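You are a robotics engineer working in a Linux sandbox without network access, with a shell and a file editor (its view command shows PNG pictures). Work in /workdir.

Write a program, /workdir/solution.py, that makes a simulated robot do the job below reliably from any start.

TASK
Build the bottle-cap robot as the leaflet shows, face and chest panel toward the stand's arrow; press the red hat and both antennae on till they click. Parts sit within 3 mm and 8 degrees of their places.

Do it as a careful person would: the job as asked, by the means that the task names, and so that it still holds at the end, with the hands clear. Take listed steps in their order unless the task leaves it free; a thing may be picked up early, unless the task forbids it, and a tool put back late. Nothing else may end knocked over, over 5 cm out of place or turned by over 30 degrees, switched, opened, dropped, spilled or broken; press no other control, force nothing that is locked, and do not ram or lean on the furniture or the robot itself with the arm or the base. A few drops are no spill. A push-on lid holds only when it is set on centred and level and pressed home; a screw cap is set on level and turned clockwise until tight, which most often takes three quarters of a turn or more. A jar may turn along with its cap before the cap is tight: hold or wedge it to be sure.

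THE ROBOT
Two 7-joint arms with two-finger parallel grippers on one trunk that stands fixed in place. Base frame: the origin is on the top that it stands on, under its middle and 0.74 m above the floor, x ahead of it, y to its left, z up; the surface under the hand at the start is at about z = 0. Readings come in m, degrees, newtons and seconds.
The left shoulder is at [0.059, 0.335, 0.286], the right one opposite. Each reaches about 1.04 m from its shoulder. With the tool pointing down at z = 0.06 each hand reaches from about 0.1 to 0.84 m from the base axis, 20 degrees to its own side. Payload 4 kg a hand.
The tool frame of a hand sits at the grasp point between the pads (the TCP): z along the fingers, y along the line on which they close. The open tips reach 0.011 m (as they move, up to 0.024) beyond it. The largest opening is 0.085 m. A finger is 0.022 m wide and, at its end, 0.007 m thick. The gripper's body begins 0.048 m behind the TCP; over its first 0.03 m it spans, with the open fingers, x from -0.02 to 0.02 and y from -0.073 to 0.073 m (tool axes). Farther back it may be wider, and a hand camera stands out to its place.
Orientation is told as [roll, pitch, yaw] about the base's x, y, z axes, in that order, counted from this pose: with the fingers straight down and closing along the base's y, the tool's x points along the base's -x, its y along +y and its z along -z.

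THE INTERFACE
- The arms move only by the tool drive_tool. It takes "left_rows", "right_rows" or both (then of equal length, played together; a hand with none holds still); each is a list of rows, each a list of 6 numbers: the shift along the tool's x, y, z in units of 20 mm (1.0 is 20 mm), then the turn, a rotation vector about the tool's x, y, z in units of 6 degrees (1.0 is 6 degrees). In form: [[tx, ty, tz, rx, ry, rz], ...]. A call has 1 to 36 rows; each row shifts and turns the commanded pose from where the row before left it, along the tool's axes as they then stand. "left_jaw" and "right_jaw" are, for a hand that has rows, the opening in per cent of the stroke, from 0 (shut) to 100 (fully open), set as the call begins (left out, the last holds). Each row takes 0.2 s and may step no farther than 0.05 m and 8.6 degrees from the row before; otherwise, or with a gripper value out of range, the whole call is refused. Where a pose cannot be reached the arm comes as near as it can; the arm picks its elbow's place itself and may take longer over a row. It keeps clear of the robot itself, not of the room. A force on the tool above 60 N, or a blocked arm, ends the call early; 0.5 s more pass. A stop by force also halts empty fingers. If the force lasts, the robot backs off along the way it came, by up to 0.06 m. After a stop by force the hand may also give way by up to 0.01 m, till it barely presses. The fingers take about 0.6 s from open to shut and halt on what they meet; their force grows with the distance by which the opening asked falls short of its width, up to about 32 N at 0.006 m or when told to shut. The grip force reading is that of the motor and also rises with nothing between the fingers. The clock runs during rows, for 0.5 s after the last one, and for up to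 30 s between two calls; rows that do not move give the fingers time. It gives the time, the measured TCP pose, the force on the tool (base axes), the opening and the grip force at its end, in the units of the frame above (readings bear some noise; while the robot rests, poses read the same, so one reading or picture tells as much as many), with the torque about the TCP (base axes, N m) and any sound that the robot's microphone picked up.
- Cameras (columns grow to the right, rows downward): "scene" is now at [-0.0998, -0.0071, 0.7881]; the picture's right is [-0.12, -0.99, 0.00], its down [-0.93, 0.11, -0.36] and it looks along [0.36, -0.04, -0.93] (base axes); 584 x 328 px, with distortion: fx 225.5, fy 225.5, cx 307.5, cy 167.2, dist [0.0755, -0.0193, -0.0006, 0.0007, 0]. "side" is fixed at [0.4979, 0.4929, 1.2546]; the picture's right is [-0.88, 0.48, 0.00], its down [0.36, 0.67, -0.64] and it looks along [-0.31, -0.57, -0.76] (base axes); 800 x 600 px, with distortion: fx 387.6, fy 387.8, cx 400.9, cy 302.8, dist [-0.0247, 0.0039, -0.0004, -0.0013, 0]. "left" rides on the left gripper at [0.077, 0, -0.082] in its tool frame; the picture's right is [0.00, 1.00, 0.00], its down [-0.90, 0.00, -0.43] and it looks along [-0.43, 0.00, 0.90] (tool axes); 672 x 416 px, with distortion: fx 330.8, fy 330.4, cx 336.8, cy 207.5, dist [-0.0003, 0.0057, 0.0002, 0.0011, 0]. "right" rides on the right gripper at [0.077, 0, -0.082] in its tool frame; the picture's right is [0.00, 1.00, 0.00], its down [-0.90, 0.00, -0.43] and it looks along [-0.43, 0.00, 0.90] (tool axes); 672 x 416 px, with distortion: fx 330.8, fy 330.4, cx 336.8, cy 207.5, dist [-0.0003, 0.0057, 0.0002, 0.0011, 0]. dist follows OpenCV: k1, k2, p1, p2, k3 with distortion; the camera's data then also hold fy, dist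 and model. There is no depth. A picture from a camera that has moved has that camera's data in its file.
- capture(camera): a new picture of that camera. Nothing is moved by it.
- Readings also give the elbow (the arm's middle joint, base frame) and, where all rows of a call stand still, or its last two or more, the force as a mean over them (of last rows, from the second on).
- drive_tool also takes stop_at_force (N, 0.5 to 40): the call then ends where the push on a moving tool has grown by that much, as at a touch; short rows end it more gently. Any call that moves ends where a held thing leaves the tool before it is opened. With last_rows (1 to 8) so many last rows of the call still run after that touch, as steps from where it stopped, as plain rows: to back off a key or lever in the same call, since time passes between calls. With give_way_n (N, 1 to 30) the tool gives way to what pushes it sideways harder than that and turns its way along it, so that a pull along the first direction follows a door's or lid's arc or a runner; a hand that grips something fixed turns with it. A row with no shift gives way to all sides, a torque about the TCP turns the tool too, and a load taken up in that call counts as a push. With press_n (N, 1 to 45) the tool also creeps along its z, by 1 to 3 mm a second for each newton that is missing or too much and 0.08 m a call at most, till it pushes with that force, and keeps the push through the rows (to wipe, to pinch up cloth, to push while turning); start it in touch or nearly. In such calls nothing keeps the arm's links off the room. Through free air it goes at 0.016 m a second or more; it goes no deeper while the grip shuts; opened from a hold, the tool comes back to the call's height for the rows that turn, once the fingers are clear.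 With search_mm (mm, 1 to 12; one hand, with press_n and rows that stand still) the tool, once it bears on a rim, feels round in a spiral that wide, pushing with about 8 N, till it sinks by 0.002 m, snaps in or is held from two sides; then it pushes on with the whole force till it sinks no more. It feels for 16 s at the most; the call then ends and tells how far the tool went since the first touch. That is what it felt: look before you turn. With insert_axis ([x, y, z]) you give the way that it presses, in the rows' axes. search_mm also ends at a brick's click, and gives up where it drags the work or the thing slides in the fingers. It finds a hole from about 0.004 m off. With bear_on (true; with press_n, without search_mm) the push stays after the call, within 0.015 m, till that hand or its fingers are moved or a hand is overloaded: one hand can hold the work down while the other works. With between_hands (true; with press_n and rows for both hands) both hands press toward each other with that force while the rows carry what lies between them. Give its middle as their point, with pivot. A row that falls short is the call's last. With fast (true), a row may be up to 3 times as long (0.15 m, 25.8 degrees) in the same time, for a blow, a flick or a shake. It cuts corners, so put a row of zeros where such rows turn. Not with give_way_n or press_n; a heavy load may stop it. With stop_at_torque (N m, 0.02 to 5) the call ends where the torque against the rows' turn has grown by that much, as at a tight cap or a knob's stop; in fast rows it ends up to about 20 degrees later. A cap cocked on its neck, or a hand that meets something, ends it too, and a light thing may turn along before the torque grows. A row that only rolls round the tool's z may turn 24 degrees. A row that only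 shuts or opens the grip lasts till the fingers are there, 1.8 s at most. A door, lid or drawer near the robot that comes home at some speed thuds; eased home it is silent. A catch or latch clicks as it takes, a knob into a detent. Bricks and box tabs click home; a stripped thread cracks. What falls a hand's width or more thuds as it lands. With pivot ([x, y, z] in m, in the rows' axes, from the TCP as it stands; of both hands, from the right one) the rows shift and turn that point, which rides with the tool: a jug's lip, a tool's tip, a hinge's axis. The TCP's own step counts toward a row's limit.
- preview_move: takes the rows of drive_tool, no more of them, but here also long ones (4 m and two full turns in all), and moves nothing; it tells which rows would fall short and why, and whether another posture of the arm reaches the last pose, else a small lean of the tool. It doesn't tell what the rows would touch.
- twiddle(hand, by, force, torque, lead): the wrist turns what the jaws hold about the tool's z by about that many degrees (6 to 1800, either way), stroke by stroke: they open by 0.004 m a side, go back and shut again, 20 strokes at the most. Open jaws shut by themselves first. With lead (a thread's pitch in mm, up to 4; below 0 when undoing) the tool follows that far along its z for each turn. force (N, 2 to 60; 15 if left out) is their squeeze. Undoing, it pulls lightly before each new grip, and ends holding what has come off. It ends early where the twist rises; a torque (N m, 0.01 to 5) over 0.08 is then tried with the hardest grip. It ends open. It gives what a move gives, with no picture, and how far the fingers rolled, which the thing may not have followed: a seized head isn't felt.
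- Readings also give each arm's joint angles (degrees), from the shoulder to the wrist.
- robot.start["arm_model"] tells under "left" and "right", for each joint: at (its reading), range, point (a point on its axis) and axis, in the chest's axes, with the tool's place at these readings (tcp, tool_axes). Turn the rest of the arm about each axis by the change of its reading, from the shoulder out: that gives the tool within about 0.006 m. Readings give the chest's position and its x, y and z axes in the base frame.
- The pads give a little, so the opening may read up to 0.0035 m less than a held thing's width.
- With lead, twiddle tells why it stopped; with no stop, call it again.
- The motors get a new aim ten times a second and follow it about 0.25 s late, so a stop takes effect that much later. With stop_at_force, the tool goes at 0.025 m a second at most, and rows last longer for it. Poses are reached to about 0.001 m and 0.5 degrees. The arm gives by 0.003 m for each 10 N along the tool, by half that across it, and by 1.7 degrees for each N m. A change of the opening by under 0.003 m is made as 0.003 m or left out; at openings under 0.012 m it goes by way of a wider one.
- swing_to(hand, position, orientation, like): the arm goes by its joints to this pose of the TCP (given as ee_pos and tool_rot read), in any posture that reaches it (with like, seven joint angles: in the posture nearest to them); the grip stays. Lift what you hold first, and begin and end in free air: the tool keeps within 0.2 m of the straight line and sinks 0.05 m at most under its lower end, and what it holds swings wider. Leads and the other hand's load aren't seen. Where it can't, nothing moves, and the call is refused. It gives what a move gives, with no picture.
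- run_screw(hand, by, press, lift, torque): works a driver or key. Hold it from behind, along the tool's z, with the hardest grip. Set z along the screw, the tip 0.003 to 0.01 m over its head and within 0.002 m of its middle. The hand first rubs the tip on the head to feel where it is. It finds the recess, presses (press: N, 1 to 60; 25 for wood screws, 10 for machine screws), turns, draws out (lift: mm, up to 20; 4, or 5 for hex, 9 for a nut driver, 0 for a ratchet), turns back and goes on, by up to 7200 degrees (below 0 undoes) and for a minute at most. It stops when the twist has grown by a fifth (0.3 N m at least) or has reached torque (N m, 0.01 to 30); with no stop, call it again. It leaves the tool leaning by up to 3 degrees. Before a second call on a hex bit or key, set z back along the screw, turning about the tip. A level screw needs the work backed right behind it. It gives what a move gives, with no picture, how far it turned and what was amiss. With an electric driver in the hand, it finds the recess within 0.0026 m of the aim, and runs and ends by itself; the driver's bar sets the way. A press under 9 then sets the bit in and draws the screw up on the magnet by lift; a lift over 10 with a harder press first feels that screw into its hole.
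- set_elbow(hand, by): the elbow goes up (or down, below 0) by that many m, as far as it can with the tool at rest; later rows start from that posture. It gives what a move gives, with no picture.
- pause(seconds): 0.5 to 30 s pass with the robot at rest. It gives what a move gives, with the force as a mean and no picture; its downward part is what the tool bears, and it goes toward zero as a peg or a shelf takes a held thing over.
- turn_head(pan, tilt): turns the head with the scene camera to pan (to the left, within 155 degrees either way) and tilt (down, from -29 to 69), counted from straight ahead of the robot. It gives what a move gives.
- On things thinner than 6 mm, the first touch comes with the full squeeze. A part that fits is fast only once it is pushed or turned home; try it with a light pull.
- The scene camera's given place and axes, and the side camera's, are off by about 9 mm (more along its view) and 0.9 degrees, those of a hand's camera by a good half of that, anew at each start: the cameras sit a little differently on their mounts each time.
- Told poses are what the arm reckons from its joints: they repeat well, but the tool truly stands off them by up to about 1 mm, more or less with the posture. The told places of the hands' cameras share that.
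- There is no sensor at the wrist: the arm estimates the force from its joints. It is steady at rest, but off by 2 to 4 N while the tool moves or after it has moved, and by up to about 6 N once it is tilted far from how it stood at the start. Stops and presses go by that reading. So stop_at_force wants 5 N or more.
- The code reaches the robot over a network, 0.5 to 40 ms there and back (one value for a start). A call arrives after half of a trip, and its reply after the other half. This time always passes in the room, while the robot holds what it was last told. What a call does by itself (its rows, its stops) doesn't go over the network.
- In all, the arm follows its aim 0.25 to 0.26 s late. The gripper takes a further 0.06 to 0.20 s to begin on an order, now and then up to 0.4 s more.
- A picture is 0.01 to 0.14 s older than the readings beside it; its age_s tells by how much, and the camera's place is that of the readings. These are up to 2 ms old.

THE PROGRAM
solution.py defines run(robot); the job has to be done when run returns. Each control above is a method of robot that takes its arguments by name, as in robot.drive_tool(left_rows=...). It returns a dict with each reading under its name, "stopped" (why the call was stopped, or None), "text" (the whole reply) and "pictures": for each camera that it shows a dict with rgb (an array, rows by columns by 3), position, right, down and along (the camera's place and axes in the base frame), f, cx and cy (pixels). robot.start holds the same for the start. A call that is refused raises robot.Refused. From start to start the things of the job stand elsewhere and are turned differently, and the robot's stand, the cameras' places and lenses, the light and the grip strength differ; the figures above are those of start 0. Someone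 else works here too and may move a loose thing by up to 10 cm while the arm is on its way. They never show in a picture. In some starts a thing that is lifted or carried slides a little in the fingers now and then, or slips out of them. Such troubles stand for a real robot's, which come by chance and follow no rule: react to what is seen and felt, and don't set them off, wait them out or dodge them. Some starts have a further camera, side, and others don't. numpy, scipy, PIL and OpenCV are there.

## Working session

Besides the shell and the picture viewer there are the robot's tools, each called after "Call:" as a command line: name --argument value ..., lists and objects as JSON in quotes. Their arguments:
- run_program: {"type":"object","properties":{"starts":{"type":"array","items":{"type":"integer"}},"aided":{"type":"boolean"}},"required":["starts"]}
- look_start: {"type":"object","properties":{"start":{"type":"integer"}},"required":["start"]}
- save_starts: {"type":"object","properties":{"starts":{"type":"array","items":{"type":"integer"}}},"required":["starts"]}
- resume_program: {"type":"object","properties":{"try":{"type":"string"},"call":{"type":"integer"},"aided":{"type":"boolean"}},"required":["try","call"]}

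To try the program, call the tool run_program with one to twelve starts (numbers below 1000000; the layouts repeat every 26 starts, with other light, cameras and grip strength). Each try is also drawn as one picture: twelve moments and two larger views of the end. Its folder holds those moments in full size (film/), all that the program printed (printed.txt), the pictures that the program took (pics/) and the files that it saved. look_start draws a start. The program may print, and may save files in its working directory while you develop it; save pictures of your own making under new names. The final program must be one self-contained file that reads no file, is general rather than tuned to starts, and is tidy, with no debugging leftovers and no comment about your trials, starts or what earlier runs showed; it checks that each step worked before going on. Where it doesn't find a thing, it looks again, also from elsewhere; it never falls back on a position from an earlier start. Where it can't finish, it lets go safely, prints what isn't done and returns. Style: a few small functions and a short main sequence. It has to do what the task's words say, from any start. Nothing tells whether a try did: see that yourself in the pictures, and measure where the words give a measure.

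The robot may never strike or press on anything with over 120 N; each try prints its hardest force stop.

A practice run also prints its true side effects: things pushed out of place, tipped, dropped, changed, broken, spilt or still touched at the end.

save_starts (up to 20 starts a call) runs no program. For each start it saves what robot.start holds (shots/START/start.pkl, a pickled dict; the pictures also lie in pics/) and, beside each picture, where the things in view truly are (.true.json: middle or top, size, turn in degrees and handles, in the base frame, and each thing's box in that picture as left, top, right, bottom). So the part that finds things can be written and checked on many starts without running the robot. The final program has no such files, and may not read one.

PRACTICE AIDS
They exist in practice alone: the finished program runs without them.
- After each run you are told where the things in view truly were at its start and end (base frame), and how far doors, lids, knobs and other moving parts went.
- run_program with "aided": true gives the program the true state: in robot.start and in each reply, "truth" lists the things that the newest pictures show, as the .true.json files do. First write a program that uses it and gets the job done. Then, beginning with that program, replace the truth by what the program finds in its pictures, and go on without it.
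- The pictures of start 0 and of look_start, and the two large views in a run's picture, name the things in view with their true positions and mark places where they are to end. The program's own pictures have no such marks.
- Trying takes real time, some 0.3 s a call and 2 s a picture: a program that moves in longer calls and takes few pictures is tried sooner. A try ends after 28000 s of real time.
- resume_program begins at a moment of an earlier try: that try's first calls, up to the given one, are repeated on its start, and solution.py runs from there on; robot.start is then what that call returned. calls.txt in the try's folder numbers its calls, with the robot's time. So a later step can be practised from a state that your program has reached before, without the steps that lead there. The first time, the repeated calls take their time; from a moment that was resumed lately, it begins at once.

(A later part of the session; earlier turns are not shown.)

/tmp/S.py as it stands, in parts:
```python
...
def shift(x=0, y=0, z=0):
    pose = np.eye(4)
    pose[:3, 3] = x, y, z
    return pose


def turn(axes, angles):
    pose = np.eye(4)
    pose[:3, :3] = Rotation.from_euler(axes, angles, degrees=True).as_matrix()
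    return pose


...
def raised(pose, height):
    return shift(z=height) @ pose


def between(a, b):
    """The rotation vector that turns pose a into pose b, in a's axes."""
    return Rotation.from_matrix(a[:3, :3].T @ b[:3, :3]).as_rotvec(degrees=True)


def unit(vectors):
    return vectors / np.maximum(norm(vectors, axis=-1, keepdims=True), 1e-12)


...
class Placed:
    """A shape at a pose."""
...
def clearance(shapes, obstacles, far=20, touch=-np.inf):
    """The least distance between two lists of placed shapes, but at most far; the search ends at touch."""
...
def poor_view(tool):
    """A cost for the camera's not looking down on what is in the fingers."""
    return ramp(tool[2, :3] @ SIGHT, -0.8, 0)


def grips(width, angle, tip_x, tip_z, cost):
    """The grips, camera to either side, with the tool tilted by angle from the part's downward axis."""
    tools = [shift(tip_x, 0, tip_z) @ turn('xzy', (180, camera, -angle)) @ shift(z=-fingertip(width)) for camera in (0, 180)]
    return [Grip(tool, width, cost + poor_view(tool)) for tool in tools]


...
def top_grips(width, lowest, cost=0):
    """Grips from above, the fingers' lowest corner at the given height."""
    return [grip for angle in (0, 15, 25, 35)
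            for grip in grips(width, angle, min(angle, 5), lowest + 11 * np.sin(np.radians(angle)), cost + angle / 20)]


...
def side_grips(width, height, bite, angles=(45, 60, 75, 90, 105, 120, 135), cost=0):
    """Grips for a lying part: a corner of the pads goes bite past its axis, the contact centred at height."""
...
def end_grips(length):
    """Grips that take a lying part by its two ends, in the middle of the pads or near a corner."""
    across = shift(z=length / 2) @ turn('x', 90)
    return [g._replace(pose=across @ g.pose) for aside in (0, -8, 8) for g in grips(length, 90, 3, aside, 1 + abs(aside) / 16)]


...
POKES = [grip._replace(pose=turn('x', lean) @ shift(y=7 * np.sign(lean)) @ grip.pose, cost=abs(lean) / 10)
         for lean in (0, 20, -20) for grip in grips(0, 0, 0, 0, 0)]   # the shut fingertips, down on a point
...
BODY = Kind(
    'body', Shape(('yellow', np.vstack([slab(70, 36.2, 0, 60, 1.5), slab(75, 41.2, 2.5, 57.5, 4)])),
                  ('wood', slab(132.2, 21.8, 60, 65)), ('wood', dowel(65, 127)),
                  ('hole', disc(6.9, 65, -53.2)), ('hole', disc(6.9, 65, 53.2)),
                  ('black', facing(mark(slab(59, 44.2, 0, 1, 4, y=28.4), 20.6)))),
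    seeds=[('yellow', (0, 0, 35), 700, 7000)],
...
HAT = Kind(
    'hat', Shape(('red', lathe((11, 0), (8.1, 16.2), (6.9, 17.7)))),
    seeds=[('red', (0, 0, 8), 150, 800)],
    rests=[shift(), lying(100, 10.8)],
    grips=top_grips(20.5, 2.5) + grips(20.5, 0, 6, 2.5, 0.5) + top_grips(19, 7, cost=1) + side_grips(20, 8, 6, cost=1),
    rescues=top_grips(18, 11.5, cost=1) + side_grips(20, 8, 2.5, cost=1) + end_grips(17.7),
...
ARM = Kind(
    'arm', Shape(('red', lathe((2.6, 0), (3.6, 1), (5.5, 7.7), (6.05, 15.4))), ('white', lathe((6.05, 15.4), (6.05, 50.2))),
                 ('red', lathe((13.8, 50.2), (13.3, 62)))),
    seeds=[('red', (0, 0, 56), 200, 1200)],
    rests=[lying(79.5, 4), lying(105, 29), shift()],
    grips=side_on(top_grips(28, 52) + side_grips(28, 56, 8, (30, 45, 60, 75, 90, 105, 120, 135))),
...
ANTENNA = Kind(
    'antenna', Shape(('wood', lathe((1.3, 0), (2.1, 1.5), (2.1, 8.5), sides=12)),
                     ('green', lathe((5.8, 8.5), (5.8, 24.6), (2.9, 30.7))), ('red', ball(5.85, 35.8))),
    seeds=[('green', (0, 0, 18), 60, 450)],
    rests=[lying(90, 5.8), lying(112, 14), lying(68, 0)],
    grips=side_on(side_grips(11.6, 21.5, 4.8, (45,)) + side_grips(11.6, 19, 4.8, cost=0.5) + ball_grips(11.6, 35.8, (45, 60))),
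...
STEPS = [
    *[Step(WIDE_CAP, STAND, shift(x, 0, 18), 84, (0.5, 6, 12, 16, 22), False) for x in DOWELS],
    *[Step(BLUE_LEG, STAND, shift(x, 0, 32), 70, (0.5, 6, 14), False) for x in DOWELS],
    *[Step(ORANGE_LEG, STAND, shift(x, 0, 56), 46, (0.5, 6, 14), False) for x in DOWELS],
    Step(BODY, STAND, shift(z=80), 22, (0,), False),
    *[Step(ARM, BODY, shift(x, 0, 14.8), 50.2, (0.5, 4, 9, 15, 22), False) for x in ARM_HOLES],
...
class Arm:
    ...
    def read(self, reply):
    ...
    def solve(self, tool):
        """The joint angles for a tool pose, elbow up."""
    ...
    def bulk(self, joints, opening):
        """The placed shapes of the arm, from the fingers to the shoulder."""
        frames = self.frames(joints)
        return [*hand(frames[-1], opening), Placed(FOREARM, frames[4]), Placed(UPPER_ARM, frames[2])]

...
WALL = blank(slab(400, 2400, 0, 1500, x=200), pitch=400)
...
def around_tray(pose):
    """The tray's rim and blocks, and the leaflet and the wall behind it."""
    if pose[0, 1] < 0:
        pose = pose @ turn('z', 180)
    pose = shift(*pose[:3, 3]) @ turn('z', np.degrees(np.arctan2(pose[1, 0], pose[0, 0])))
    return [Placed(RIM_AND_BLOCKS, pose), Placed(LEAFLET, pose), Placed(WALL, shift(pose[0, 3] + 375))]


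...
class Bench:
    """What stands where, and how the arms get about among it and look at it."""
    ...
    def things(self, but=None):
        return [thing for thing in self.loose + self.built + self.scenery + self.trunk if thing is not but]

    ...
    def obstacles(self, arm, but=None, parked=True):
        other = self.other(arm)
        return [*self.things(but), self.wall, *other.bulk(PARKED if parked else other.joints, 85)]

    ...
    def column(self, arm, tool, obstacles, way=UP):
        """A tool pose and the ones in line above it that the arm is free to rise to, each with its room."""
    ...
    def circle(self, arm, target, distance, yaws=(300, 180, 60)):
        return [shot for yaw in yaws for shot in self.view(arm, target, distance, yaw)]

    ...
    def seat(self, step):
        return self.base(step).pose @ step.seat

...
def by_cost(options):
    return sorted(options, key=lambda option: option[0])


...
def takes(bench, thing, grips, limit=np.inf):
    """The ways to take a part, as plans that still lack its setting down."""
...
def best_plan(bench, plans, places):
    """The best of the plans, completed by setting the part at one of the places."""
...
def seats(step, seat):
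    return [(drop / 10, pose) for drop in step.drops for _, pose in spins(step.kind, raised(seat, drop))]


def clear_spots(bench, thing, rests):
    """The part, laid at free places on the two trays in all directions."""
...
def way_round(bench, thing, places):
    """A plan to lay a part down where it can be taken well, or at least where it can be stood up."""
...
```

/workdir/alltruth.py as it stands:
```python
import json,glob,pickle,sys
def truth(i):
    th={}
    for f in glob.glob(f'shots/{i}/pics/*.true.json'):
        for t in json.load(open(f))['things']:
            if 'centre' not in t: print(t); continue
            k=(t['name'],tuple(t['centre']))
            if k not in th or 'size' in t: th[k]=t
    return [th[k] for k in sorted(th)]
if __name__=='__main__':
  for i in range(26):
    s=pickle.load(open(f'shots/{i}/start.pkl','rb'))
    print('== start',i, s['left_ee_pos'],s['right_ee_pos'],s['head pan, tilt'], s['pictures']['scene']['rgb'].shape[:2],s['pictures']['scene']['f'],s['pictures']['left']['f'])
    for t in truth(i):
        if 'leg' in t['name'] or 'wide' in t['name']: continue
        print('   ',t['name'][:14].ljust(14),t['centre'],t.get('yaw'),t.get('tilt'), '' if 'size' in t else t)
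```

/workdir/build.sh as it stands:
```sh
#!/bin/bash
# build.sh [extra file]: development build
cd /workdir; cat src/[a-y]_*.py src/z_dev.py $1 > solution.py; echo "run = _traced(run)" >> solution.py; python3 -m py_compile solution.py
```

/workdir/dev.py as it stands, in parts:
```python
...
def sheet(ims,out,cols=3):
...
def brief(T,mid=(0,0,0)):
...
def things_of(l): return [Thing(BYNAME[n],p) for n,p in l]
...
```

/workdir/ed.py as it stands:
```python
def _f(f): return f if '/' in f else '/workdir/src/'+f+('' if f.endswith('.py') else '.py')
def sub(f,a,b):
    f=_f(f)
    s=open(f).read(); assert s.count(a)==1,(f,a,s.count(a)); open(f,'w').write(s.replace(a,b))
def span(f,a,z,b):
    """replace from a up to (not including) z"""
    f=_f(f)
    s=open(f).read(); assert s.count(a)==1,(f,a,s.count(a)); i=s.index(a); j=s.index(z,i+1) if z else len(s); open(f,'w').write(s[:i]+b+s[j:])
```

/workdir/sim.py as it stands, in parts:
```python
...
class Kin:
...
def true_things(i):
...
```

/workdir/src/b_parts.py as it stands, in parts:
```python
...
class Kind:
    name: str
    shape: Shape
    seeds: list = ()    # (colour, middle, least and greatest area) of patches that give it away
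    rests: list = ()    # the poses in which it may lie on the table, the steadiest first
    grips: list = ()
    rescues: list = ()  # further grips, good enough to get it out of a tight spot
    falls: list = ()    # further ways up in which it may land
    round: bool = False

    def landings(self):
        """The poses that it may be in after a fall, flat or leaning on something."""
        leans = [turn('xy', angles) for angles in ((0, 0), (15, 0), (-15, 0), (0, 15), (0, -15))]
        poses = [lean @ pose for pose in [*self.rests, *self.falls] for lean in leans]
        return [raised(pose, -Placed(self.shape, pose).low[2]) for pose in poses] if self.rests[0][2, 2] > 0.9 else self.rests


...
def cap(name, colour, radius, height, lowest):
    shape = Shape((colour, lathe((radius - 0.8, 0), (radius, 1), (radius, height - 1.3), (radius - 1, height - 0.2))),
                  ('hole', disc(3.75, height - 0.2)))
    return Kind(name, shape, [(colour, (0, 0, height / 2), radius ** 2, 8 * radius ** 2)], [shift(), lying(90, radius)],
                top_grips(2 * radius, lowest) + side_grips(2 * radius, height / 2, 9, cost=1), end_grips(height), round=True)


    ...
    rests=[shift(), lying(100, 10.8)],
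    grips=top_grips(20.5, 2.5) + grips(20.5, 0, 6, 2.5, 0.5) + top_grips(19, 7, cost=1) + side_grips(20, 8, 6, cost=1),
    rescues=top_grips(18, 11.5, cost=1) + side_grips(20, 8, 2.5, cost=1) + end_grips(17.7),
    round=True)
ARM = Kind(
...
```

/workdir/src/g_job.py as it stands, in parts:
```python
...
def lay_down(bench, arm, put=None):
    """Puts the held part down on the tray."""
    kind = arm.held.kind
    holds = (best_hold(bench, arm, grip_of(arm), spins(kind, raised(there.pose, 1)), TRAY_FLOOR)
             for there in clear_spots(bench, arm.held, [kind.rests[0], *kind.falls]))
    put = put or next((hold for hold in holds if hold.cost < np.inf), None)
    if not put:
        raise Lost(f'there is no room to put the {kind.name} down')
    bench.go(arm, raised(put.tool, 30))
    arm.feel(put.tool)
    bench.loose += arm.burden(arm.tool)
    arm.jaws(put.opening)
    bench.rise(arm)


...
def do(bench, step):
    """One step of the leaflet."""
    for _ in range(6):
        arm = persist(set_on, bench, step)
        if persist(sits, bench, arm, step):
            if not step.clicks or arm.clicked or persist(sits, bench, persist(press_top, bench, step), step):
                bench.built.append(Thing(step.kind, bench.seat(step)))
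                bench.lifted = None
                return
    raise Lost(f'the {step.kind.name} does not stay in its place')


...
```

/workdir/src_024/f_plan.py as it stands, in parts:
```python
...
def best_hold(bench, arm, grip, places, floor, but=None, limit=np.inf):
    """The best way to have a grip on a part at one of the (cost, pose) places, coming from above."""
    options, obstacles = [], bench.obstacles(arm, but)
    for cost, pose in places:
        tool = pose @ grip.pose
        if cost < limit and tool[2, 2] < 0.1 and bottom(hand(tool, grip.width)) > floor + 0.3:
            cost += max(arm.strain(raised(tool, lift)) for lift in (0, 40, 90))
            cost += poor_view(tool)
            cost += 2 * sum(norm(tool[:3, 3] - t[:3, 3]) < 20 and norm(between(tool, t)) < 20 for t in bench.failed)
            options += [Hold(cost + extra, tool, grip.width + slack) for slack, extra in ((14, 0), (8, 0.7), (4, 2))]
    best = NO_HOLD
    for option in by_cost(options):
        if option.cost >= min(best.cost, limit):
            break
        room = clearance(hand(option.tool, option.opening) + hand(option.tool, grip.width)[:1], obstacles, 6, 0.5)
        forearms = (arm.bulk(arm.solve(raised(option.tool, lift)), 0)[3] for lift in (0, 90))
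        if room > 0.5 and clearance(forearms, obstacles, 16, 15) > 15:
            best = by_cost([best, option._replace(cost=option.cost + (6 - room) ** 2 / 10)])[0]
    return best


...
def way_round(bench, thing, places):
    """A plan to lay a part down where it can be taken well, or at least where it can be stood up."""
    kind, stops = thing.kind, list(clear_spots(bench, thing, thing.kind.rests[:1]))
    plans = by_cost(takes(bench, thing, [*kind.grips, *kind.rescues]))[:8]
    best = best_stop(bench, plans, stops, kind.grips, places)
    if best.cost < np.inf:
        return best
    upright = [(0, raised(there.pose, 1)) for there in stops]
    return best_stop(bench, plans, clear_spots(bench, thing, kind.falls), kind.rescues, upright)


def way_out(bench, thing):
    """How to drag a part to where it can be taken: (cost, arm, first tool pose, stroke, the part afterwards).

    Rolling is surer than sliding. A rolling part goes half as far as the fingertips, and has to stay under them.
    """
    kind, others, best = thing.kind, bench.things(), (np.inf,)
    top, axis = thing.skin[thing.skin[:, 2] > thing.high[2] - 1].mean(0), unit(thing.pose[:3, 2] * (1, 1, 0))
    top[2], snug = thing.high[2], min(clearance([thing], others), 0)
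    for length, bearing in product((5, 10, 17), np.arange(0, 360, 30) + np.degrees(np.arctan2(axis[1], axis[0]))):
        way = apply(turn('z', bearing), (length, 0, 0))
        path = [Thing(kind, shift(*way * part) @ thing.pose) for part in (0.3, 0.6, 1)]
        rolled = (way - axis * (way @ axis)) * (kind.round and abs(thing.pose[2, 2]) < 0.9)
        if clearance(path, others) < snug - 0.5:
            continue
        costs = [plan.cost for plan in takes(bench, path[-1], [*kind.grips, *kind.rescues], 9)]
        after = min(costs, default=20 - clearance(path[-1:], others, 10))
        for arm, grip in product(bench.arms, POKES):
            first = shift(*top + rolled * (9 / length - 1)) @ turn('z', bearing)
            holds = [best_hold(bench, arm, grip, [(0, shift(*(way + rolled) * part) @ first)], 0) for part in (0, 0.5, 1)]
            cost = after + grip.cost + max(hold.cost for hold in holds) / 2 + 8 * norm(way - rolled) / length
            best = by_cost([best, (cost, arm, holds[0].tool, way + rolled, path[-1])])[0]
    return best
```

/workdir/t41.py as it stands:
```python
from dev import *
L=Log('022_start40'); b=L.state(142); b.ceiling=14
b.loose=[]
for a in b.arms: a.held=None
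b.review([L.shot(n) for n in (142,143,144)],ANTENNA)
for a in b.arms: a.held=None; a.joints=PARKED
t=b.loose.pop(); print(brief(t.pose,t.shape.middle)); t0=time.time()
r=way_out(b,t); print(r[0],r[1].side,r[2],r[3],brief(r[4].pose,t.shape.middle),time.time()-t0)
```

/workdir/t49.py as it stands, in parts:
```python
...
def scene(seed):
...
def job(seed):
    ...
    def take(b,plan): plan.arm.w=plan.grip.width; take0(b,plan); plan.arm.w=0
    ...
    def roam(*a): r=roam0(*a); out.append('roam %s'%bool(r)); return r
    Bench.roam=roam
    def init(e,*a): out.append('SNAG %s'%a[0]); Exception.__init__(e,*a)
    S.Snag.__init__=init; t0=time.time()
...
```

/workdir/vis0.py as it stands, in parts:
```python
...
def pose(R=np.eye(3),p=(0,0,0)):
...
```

```bash
cd /workdir && python3 - <<'EOF'
from ed import *
sub('b_parts','''    grips=top_grips(20.5, 2.5) + grips(20.5, 0, 6, 2.5, 0.5) + top_grips(19, 7, cost=1) + side_grips(20, 8, 6, cost=1),
    rescues=top_grips(18, 11.5, cost=1) + side_grips(20, 8, 2.5, cost=1) + end_grips(17.7),
    round=True)''','''    grips=[*top_grips(20.5, 2.5), *grips(20.5, 0, 6, 2.5, 0.5), *top_grips(19, 7, cost=1),
           *side_grips(20.5, 12, 6, (75, 90), cost=1), *side_grips(18.5, 16.5, 6, (45, 60), cost=1.5)],
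    rescues=top_grips(18, 11.5, cost=1) + side_grips(20, 8, 6, cost=1) + side_grips(20, 8, 2.5, cost=1) + end_grips(17.7),
    round=True,
    steady=2)''')
sub('b_parts','''    round: bool = False

''','''    round: bool = False
    steady: int = 1     # in how many of the rests it may be put down

''')
sub('b_parts','''                top_grips(2 * radius, lowest) + side_grips(2 * radius, height / 2, 9, cost=1), end_grips(height), round=True)''',
'''                top_grips(2 * radius, lowest) + side_grips(2 * radius, height / 2, 9, cost=1), end_grips(height),
                round=True, steady=2)''')
sub('f_plan','list(clear_spots(bench, thing, thing.kind.rests[:1]))','list(clear_spots(bench, thing, thing.kind.rests[:thing.kind.steady]))')
sub('g_job','[kind.rests[0], *kind.falls]','[*kind.rests[:kind.steady], *kind.falls]')
EOF
export OMP_NUM_THREADS=1; timeout 560 python3 t49.py 9 13 14 26 33 42 55 67 68 72 $(seq 73 170) > /tmp/b.txt; wc -l /tmp/b.txt; head -10 /tmp/b.txt | cut -c1-200; tail -n +11 /tmp/b.txt | grep -E "roam|SNAG|LOST|Trace|drag" | cut -c1-220
```

```text
108 /tmp/b.txt
9 L10 wide cap [ 368. -112.   19.] tray [ 291. -486.] cpu=2 lay
13 L23 wide cap [ 244. -265.   19.] tray [ 283. -464.] cpu=19 lay
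14 L3 wide cap [295. 390.  19.] tray [ 283. -464.] cpu=16 lay
26 L22 hat [469. 230.   9.] tray [ 283. -464.] cpu=1 
33 L22 hat [359. -90.   9.] tray [ 283. -464.] cpu=1 
42 L2 neck cap [ 451. -593.   15.] tray [ 333. -414.] cpu=26 lay
55 L25 wide cap [ 125. -198.   19.] tray [ 283. -464.] cpu=8 lay
67 L20 hat [220. -17.   9.] tray [ 283. -464.] cpu=1 
68 L12 hat [258. -90.   9.] tray [ 285. -478.] cpu=1 
72 L24 wide cap [ 50. -24.  19.] tray [ 283. -264.] cpu=2 lay
77 L1 neck cap [94. 76. 15.] tray [ 333. -414.] cpu=4 roam True
85 L18 antenna [ 152. -295.    6.] tray [ 285. -472.] cpu=160 roam False; SNAG the left arm has no free way; roam False; SNAG the left arm has no free way; roam False; SNAG the left arm has no free way; roam False; SNAG 
87 L16 arm [383. 187.  10.] tray [ 292. -274.] cpu=5 roam True x2
111 L12 antenna [227. -15.   6.] tray [ 285. -478.] cpu=9 roam True x2
132 L22 antenna [ 358. -372.   10.] tray [ 283. -464.] cpu=13 drag; lay
145 L13 arm [297. -68.  10.] tray [ 283. -264.] cpu=15 roam True x4
155 L3 antenna [ 376. -205.    6.] tray [ 283. -464.] cpu=42 drag; roam False x2; lay
169 L23 hat [ 400. -125.    9.] tray [ 283. -464.] cpu=20 drag; lay
```

```bash
cd /workdir && for f in runs/0{0,1,2}*/log.txt; do awk -v f=$f '/==== STEP/{s=$6" "$7} /taken/{t=$1" "$2} /slipped/{print f, s, "taken",t, "slip", $1,$2}' $f; done | sed 's/runs.//; s/.log.txt//'
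```

```text
012_start1 8 arm taken [343 538s slip [344 547s
015_start13 11 head taken [496 774s slip [497 776s
015_start15 14 antenna taken [651 1016s slip [667 1056s
016_start23 11 head taken [467 722s slip [468 723s
020_start23 14 antenna taken [615 1024s slip [617 1032s
020_start23 14 antenna taken [615 1024s slip [661 1153s
022_start35 14 antenna taken [630 854s slip [651 882sawk: fatal: cannot open file `runs/00*/log.txt' for reading: No such file or directory
```

```bash
cd /workdir && grep "^85 " /tmp/b.txt | tail -c 300; cat > t51.py <<'EOF'
from t49 import *
i,K,b,step,t=scene(85); k=t.kind; print(brief(t.pose,k.shape.middle),'stand',brief(b.built[0].pose))
places=seats(step,b.seat(step))
for p in (best_plan(b,takes(b,t,k.grips),places),way_round(b,t,places)):
    if p.cost<np.inf:
        a=p.arm; ob=b.obstacles(a); print(p.cost,a.side,a.solve(p.take.tool).round(0),p.take.tool[:3,2].round(2))
        for tool in (p.take.tool,p.put.tool):
            print([round(r) for r,_ in b.column(a,raised(tool,25),ob)])
            sh=a.bulk(a.solve(raised(tool,25)),a.opening); print([(j,getattr(getattr(o,'kind',0),'name',o.middle.round(0)),round(c)) for j,s in enumerate(sh) for o in ob if (c:=clearance([s],[o]))<16])
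print([(p.arm.side,round(p.cost,1)) for p in by_cost(takes(b,t,[*k.grips,*k.rescues]))])
EOF
OMP_NUM_THREADS=1 python3 t51.py
```

```text
 the left arm has no free way; roam False; SNAG the left arm has no free way; roam False; SNAG the left arm has no free way; roam False; SNAG the left arm has no free way; roam False; SNAG the left arm has no free way; roam False; SNAG the left arm has no free way; LOST the left arm has no free way
[ 151.5 -295.1    5.8] yaw -43.1 tilt 90.0 stand [ 297.  -189.     0.2] yaw 2.0 tilt 0.0
12.38558598071441 left [ 77.  73.   0.  31.  -8.  88. -33.] [-0.19  0.18 -0.97]
[-13, -13, -13, -13, -13, -13, -13]
[(0, array([  60., -330.,  170.]), -13), (1, array([  60., -330.,  170.]), 10), (4, array([ 60., 330., 170.]), -45)]
[16, 16, 16, 16, 16, 16, 16, 16, 16, 16, 16, 16, 16, 16, 16, 16, 16, 16, 16, 16, 16, 16, 16, 16, 16, 16, 16]
[(4, array([ 60., 330., 170.]), -37)]
[('left', np.float64(10.6))]
```

```bash
cd /workdir && python3 - <<'EOF'
from ed import *
sub('f_plan','''            cost += poor_view(tool)
            cost += 2 * sum(norm(tool[:3, 3] - t[:3, 3]) < 20 and norm(between(tool, t)) < 20 for t in bench.failed)
''','''            failures = sum(norm(tool[:3, 3] - t[:3, 3]) < 20 and norm(between(tool, t)) < 20 for t in bench.failed)
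            cost += poor_view(tool) + (2 * failures if failures < 4 else np.inf)
''')
sub('g_job','''                bench.lifted = None
''','''                bench.lifted, bench.failed = None, []
''')
s=open('t26.py').read()
s=s.replace("    def init(e,*a):","    roam0=Bench.roam\n    def roam(*a): r=roam0(*a); out.append('%d roam %s'%(len(b.built),bool(r))); return r\n    Bench.roam=roam\n    def init(e,*a):")
open('t26.py','w').write(s)
EOF
export OMP_NUM_THREADS=1; python3 t49.py 85 | sed 's/roam False; SNAG the left arm has no free way/X/g'; python3 t26.py $(for i in $(seq 0 25); do echo $i:$((i+3)); done) > /tmp/c.txt; cut -c1-250 /tmp/c.txt
```

```text
85 L18 antenna [ 152. -295.    6.] tray [ 285. -472.] cpu=96 X; X; X; X; drag; roam False x3; drag; X; lay
0:3 t=734 cpu=28 9 lay; 14 lay
1:4 t=713 cpu=34 14 lay
2:5 t=883 cpu=37 9 lay; 13 lay; 14 drag; 14 lay
3:6 t=677 cpu=38 13 lay
4:7 t=729 cpu=30 14 lay
5:8 t=782 cpu=64 13 lay; 14 drag; 14 lay
6:9 t=682 cpu=31 14 lay
7:10 t=767 cpu=37 9 lay; 14 lay
8:11 t=749 cpu=16 9 lay; 14 lay
9:12 t=768 cpu=61 13 lay; 14 lay
10:13 t=610 cpu=10 
11:14 t=716 cpu=11 9 lay
12:15 t=492 cpu=12 9 lay; 14 lay
13:16 t=681 cpu=55 
14:17 t=637 cpu=30 14 lay
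15:18 t=723 cpu=42 14 lay
16:19 t=692 cpu=36 14 lay
17:20 t=910 cpu=33 14 drag x3; 14 lay
18:21 t=763 cpu=24 14 lay
19:22 t=718 cpu=70 13 lay; 14 lay
20:23 t=719 cpu=28 14 lay; 14 roam True x4
21:24 t=608 cpu=14 9 lay; 14 drag; 14 LOST the antenna lies where the fingers cannot get at it
22:25 t=656 cpu=10 
23:26 t=695 cpu=21 9 lay; 14 lay
24:27 t=825 cpu=28 14 drag; 14 lay
25:28 t=333 cpu=8 9 drag; 9 LOST the arm lies where the fingers cannot get at it
```

```bash
cd /workdir && cat > t52.py <<'EOF'
from sim import *
import warnings; warnings.simplefilter('ignore')
def load(spec):
    d=pickle.load(open('/tmp/lost_%s.pkl'%spec,'rb')); K=Kin(d['i']); b=Bench(K); b.loose=things_of(d['loose']); b.built=things_of(d['built']); b.scenery=around_tray(d['tray']); b.ceiling=14; b.cap_tray=d['ct']; b.wall=Placed(WALL,d['wall']); return K,b
def top(b,focus,sc=3,half=130):
    im=np.full((2*half*sc,2*half*sc,3),255,np.uint8)
    for t in b.things():
        if t.shape is WALL: continue
        for p in t.skin:
            u,v=int((focus[1]-p[1]+half)*sc),int((focus[0]-p[0]+half)*sc); z=min(p[2]/130,1)
            cv2.circle(im,(u,v),1,(int(255*(1-z)),0,int(255*z)),-1)
    return im
if __name__=='__main__':
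    ims=[]
    for spec in sys.argv[1:]:
        K,b=load(spec); k=STEPS[len(b.built)-1].kind; t=[t for t in b.loose if t.kind is k][0]
        print(spec,brief(t.pose,k.shape.middle),[(getattr(getattr(o,'kind',0),'name','scenery'),round(c,1)) for o in b.things(t) if (c:=clearance([t],[o],40))<40]); ims.append(top(b,t.middle,2))
    sheet(ims,'v/a.png',len(ims))
    for i in range(26):
        th=true_things(i); tr=[t for t in th if t.kind is BODY]
        if tr:
            sc=around_tray(tr[0].pose@shift(61.5,-49,-tr[0].pose[2,3]))
            print(i,[(t.kind.name[:3],round(clearance([t],[o for o in th if o is not t],40)),round(clearance([t],sc,40))) for t in th if t.kind in (ANTENNA,HAT) or (t.kind is ARM and t.pose[2,2]<.9)])
EOF
python3 t52.py 21:24 25:28
```

```text
21:24 [ 218.3 -429.2   10. ] yaw 141.3 tilt 90.0 [('scenery', np.float64(0.5))]
25:28 [ 373.2 -573.5   13.8] yaw 101.7 tilt 79.5 [('head', np.float64(0.9)), ('scenery', np.float64(3.8)), ('scenery', np.float64(26.9))]
0 [('ant', 40, 40), ('ant', 16, 30), ('arm', 16, 3), ('hat', 40, 12)]
1 [('ant', 26, 24), ('ant', 19, 15), ('arm', 40, 5), ('hat', 26, 40)]
2 [('ant', 40, 22), ('ant', 28, 22), ('arm', 40, 2), ('hat', 40, 9)]
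3 [('ant', 29, 8), ('ant', 29, 27), ('arm', 40, 40), ('hat', 39, 14)]
4 [('ant', 40, 40), ('arm', 31, 13)]
5 [('ant', 27, -1), ('ant', 35, 16), ('arm', 40, 40), ('hat', 27, 1)]
6 [('hat', 39, 14)]
7 [('ant', 30, 5), ('ant', 17, 16), ('arm', 10, 7), ('hat', 40, 11)]
8 [('ant', 40, 18), ('arm', 38, 3), ('hat', 40, 6)]
9 [('ant', 40, 40), ('ant', 40, 22)]
10 [('hat', 35, 19)]
11 [('ant', 38, 19), ('ant', 32, 15), ('arm', 38, 40), ('hat', 40, -2)]
12 [('ant', 23, 6), ('ant', 23, 17)]
13 [('ant', 40, 15), ('ant', 26, 28), ('arm', 39, 0), ('hat', 39, 40)]
14 [('ant', 40, 40), ('ant', 40, 1), ('arm', 40, 0), ('hat', 40, 7)]
15 [('ant', 40, 7), ('ant', 28, 24), ('arm', 7, 2), ('hat', 7, 9)]
16 [('ant', 21, 3), ('ant', 19, 15), ('arm', 40, 40), ('hat', 30, 6)]
17 [('ant', 20, 14), ('arm', 20, 1), ('hat', 27, 25)]
18 [('ant', 39, 5), ('ant', 34, 25), ('arm', 40, 4)]
19 [('ant', 33, 0), ('arm', 33, 9), ('hat', 40, 26)]
20 [('arm', 40, 0), ('hat', 25, 31)]
21 [('ant', 34, 27)]
22 [('ant', 23, 7), ('ant', 22, 30), ('arm', 17, 9)]
23 [('arm', 40, 0)]
24 [('ant', 40, 40), ('ant', 9, 10), ('arm', 9, -1), ('hat', 39, 10)]
25 [('ant', 6, 24), ('hat', 6, 23)]
```

View /workdir/v/a.png

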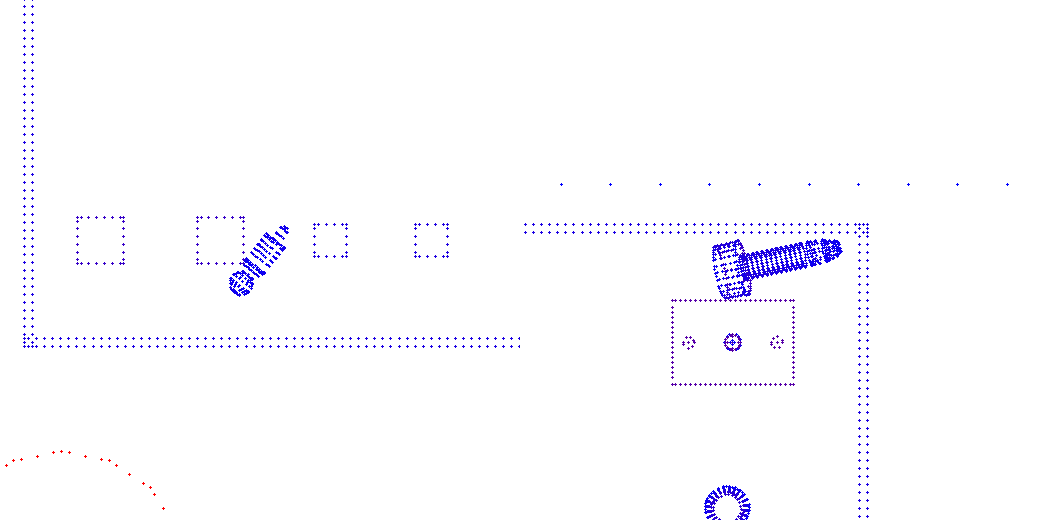

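```bash
cd /workdir && python3 - <<'EOF'
from ed import *
sub('f_plan','''    top, axis = thing.skin[thing.skin[:, 2] > thing.high[2] - 1].mean(0), unit(thing.pose[:3, 2] * (1, 1, 0))
    top[2], snug = thing.high[2], min(clearance([thing], others), 0)
''','''    top, axis = thing.skin[thing.skin[:, 2] > thing.high[2] - 1], unit(thing.pose[:3, 2] * (1, 1, 0))
    top[:, 2], snug = thing.high[2], min(clearance([thing], others), 0)
    spots = [(0, top.mean(0)), (3, top[np.argmin(top @ axis)]), (3, top[np.argmax(top @ axis)])]
''')
sub('f_plan','''        for arm, grip in product(bench.arms, POKES):
            first = shift(*top + rolled * (9 / length - 1)) @ turn('z', bearing)
''','''        for (off_centre, spot), arm, grip in product(spots, bench.arms, POKES):
            first = shift(*spot + rolled * (9 / length - 1)) @ turn('z', bearing)
''')
sub('f_plan','cost = after + grip.cost + max','cost = after + off_centre + grip.cost + max')
EOF
export OMP_NUM_THREADS=1; python3 t41.py | tail -1; python3 t49.py 2 3 25 58 | cut -c1-200;  python3 t26.py 21:24 17:20 | cut -c1-200; ./build.sh; rm -rf src_025; cp -r src src_025
```

```text
 [   0.      0.      0.      1.  ]] [-18.63   7.28   0.  ] [ 153.4 -214.     5. ] yaw -111.3 tilt 89.3 8.429848194122314
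2 L21 antenna [ 218. -388.   10.] tray [ 283. -464.] cpu=35 drag x3; lay
3 L21 antenna [ 325. -110.    6.] tray [ 283. -464.] cpu=26 drag; roam True
25 L13 antenna [209.  -7.   6.] tray [ 283. -264.] cpu=65 drag x2; roam False x2; drag; lay
58 L13 antenna [   8. -380.    6.] tray [ 283. -264.] cpu=6 drag; LOST the antenna lies where the fingers cannot get at it
21:24 t=906 cpu=46 9 lay; 14 drag x3; 14 lay
17:20 t=787 cpu=28 14 drag; 14 lay
```

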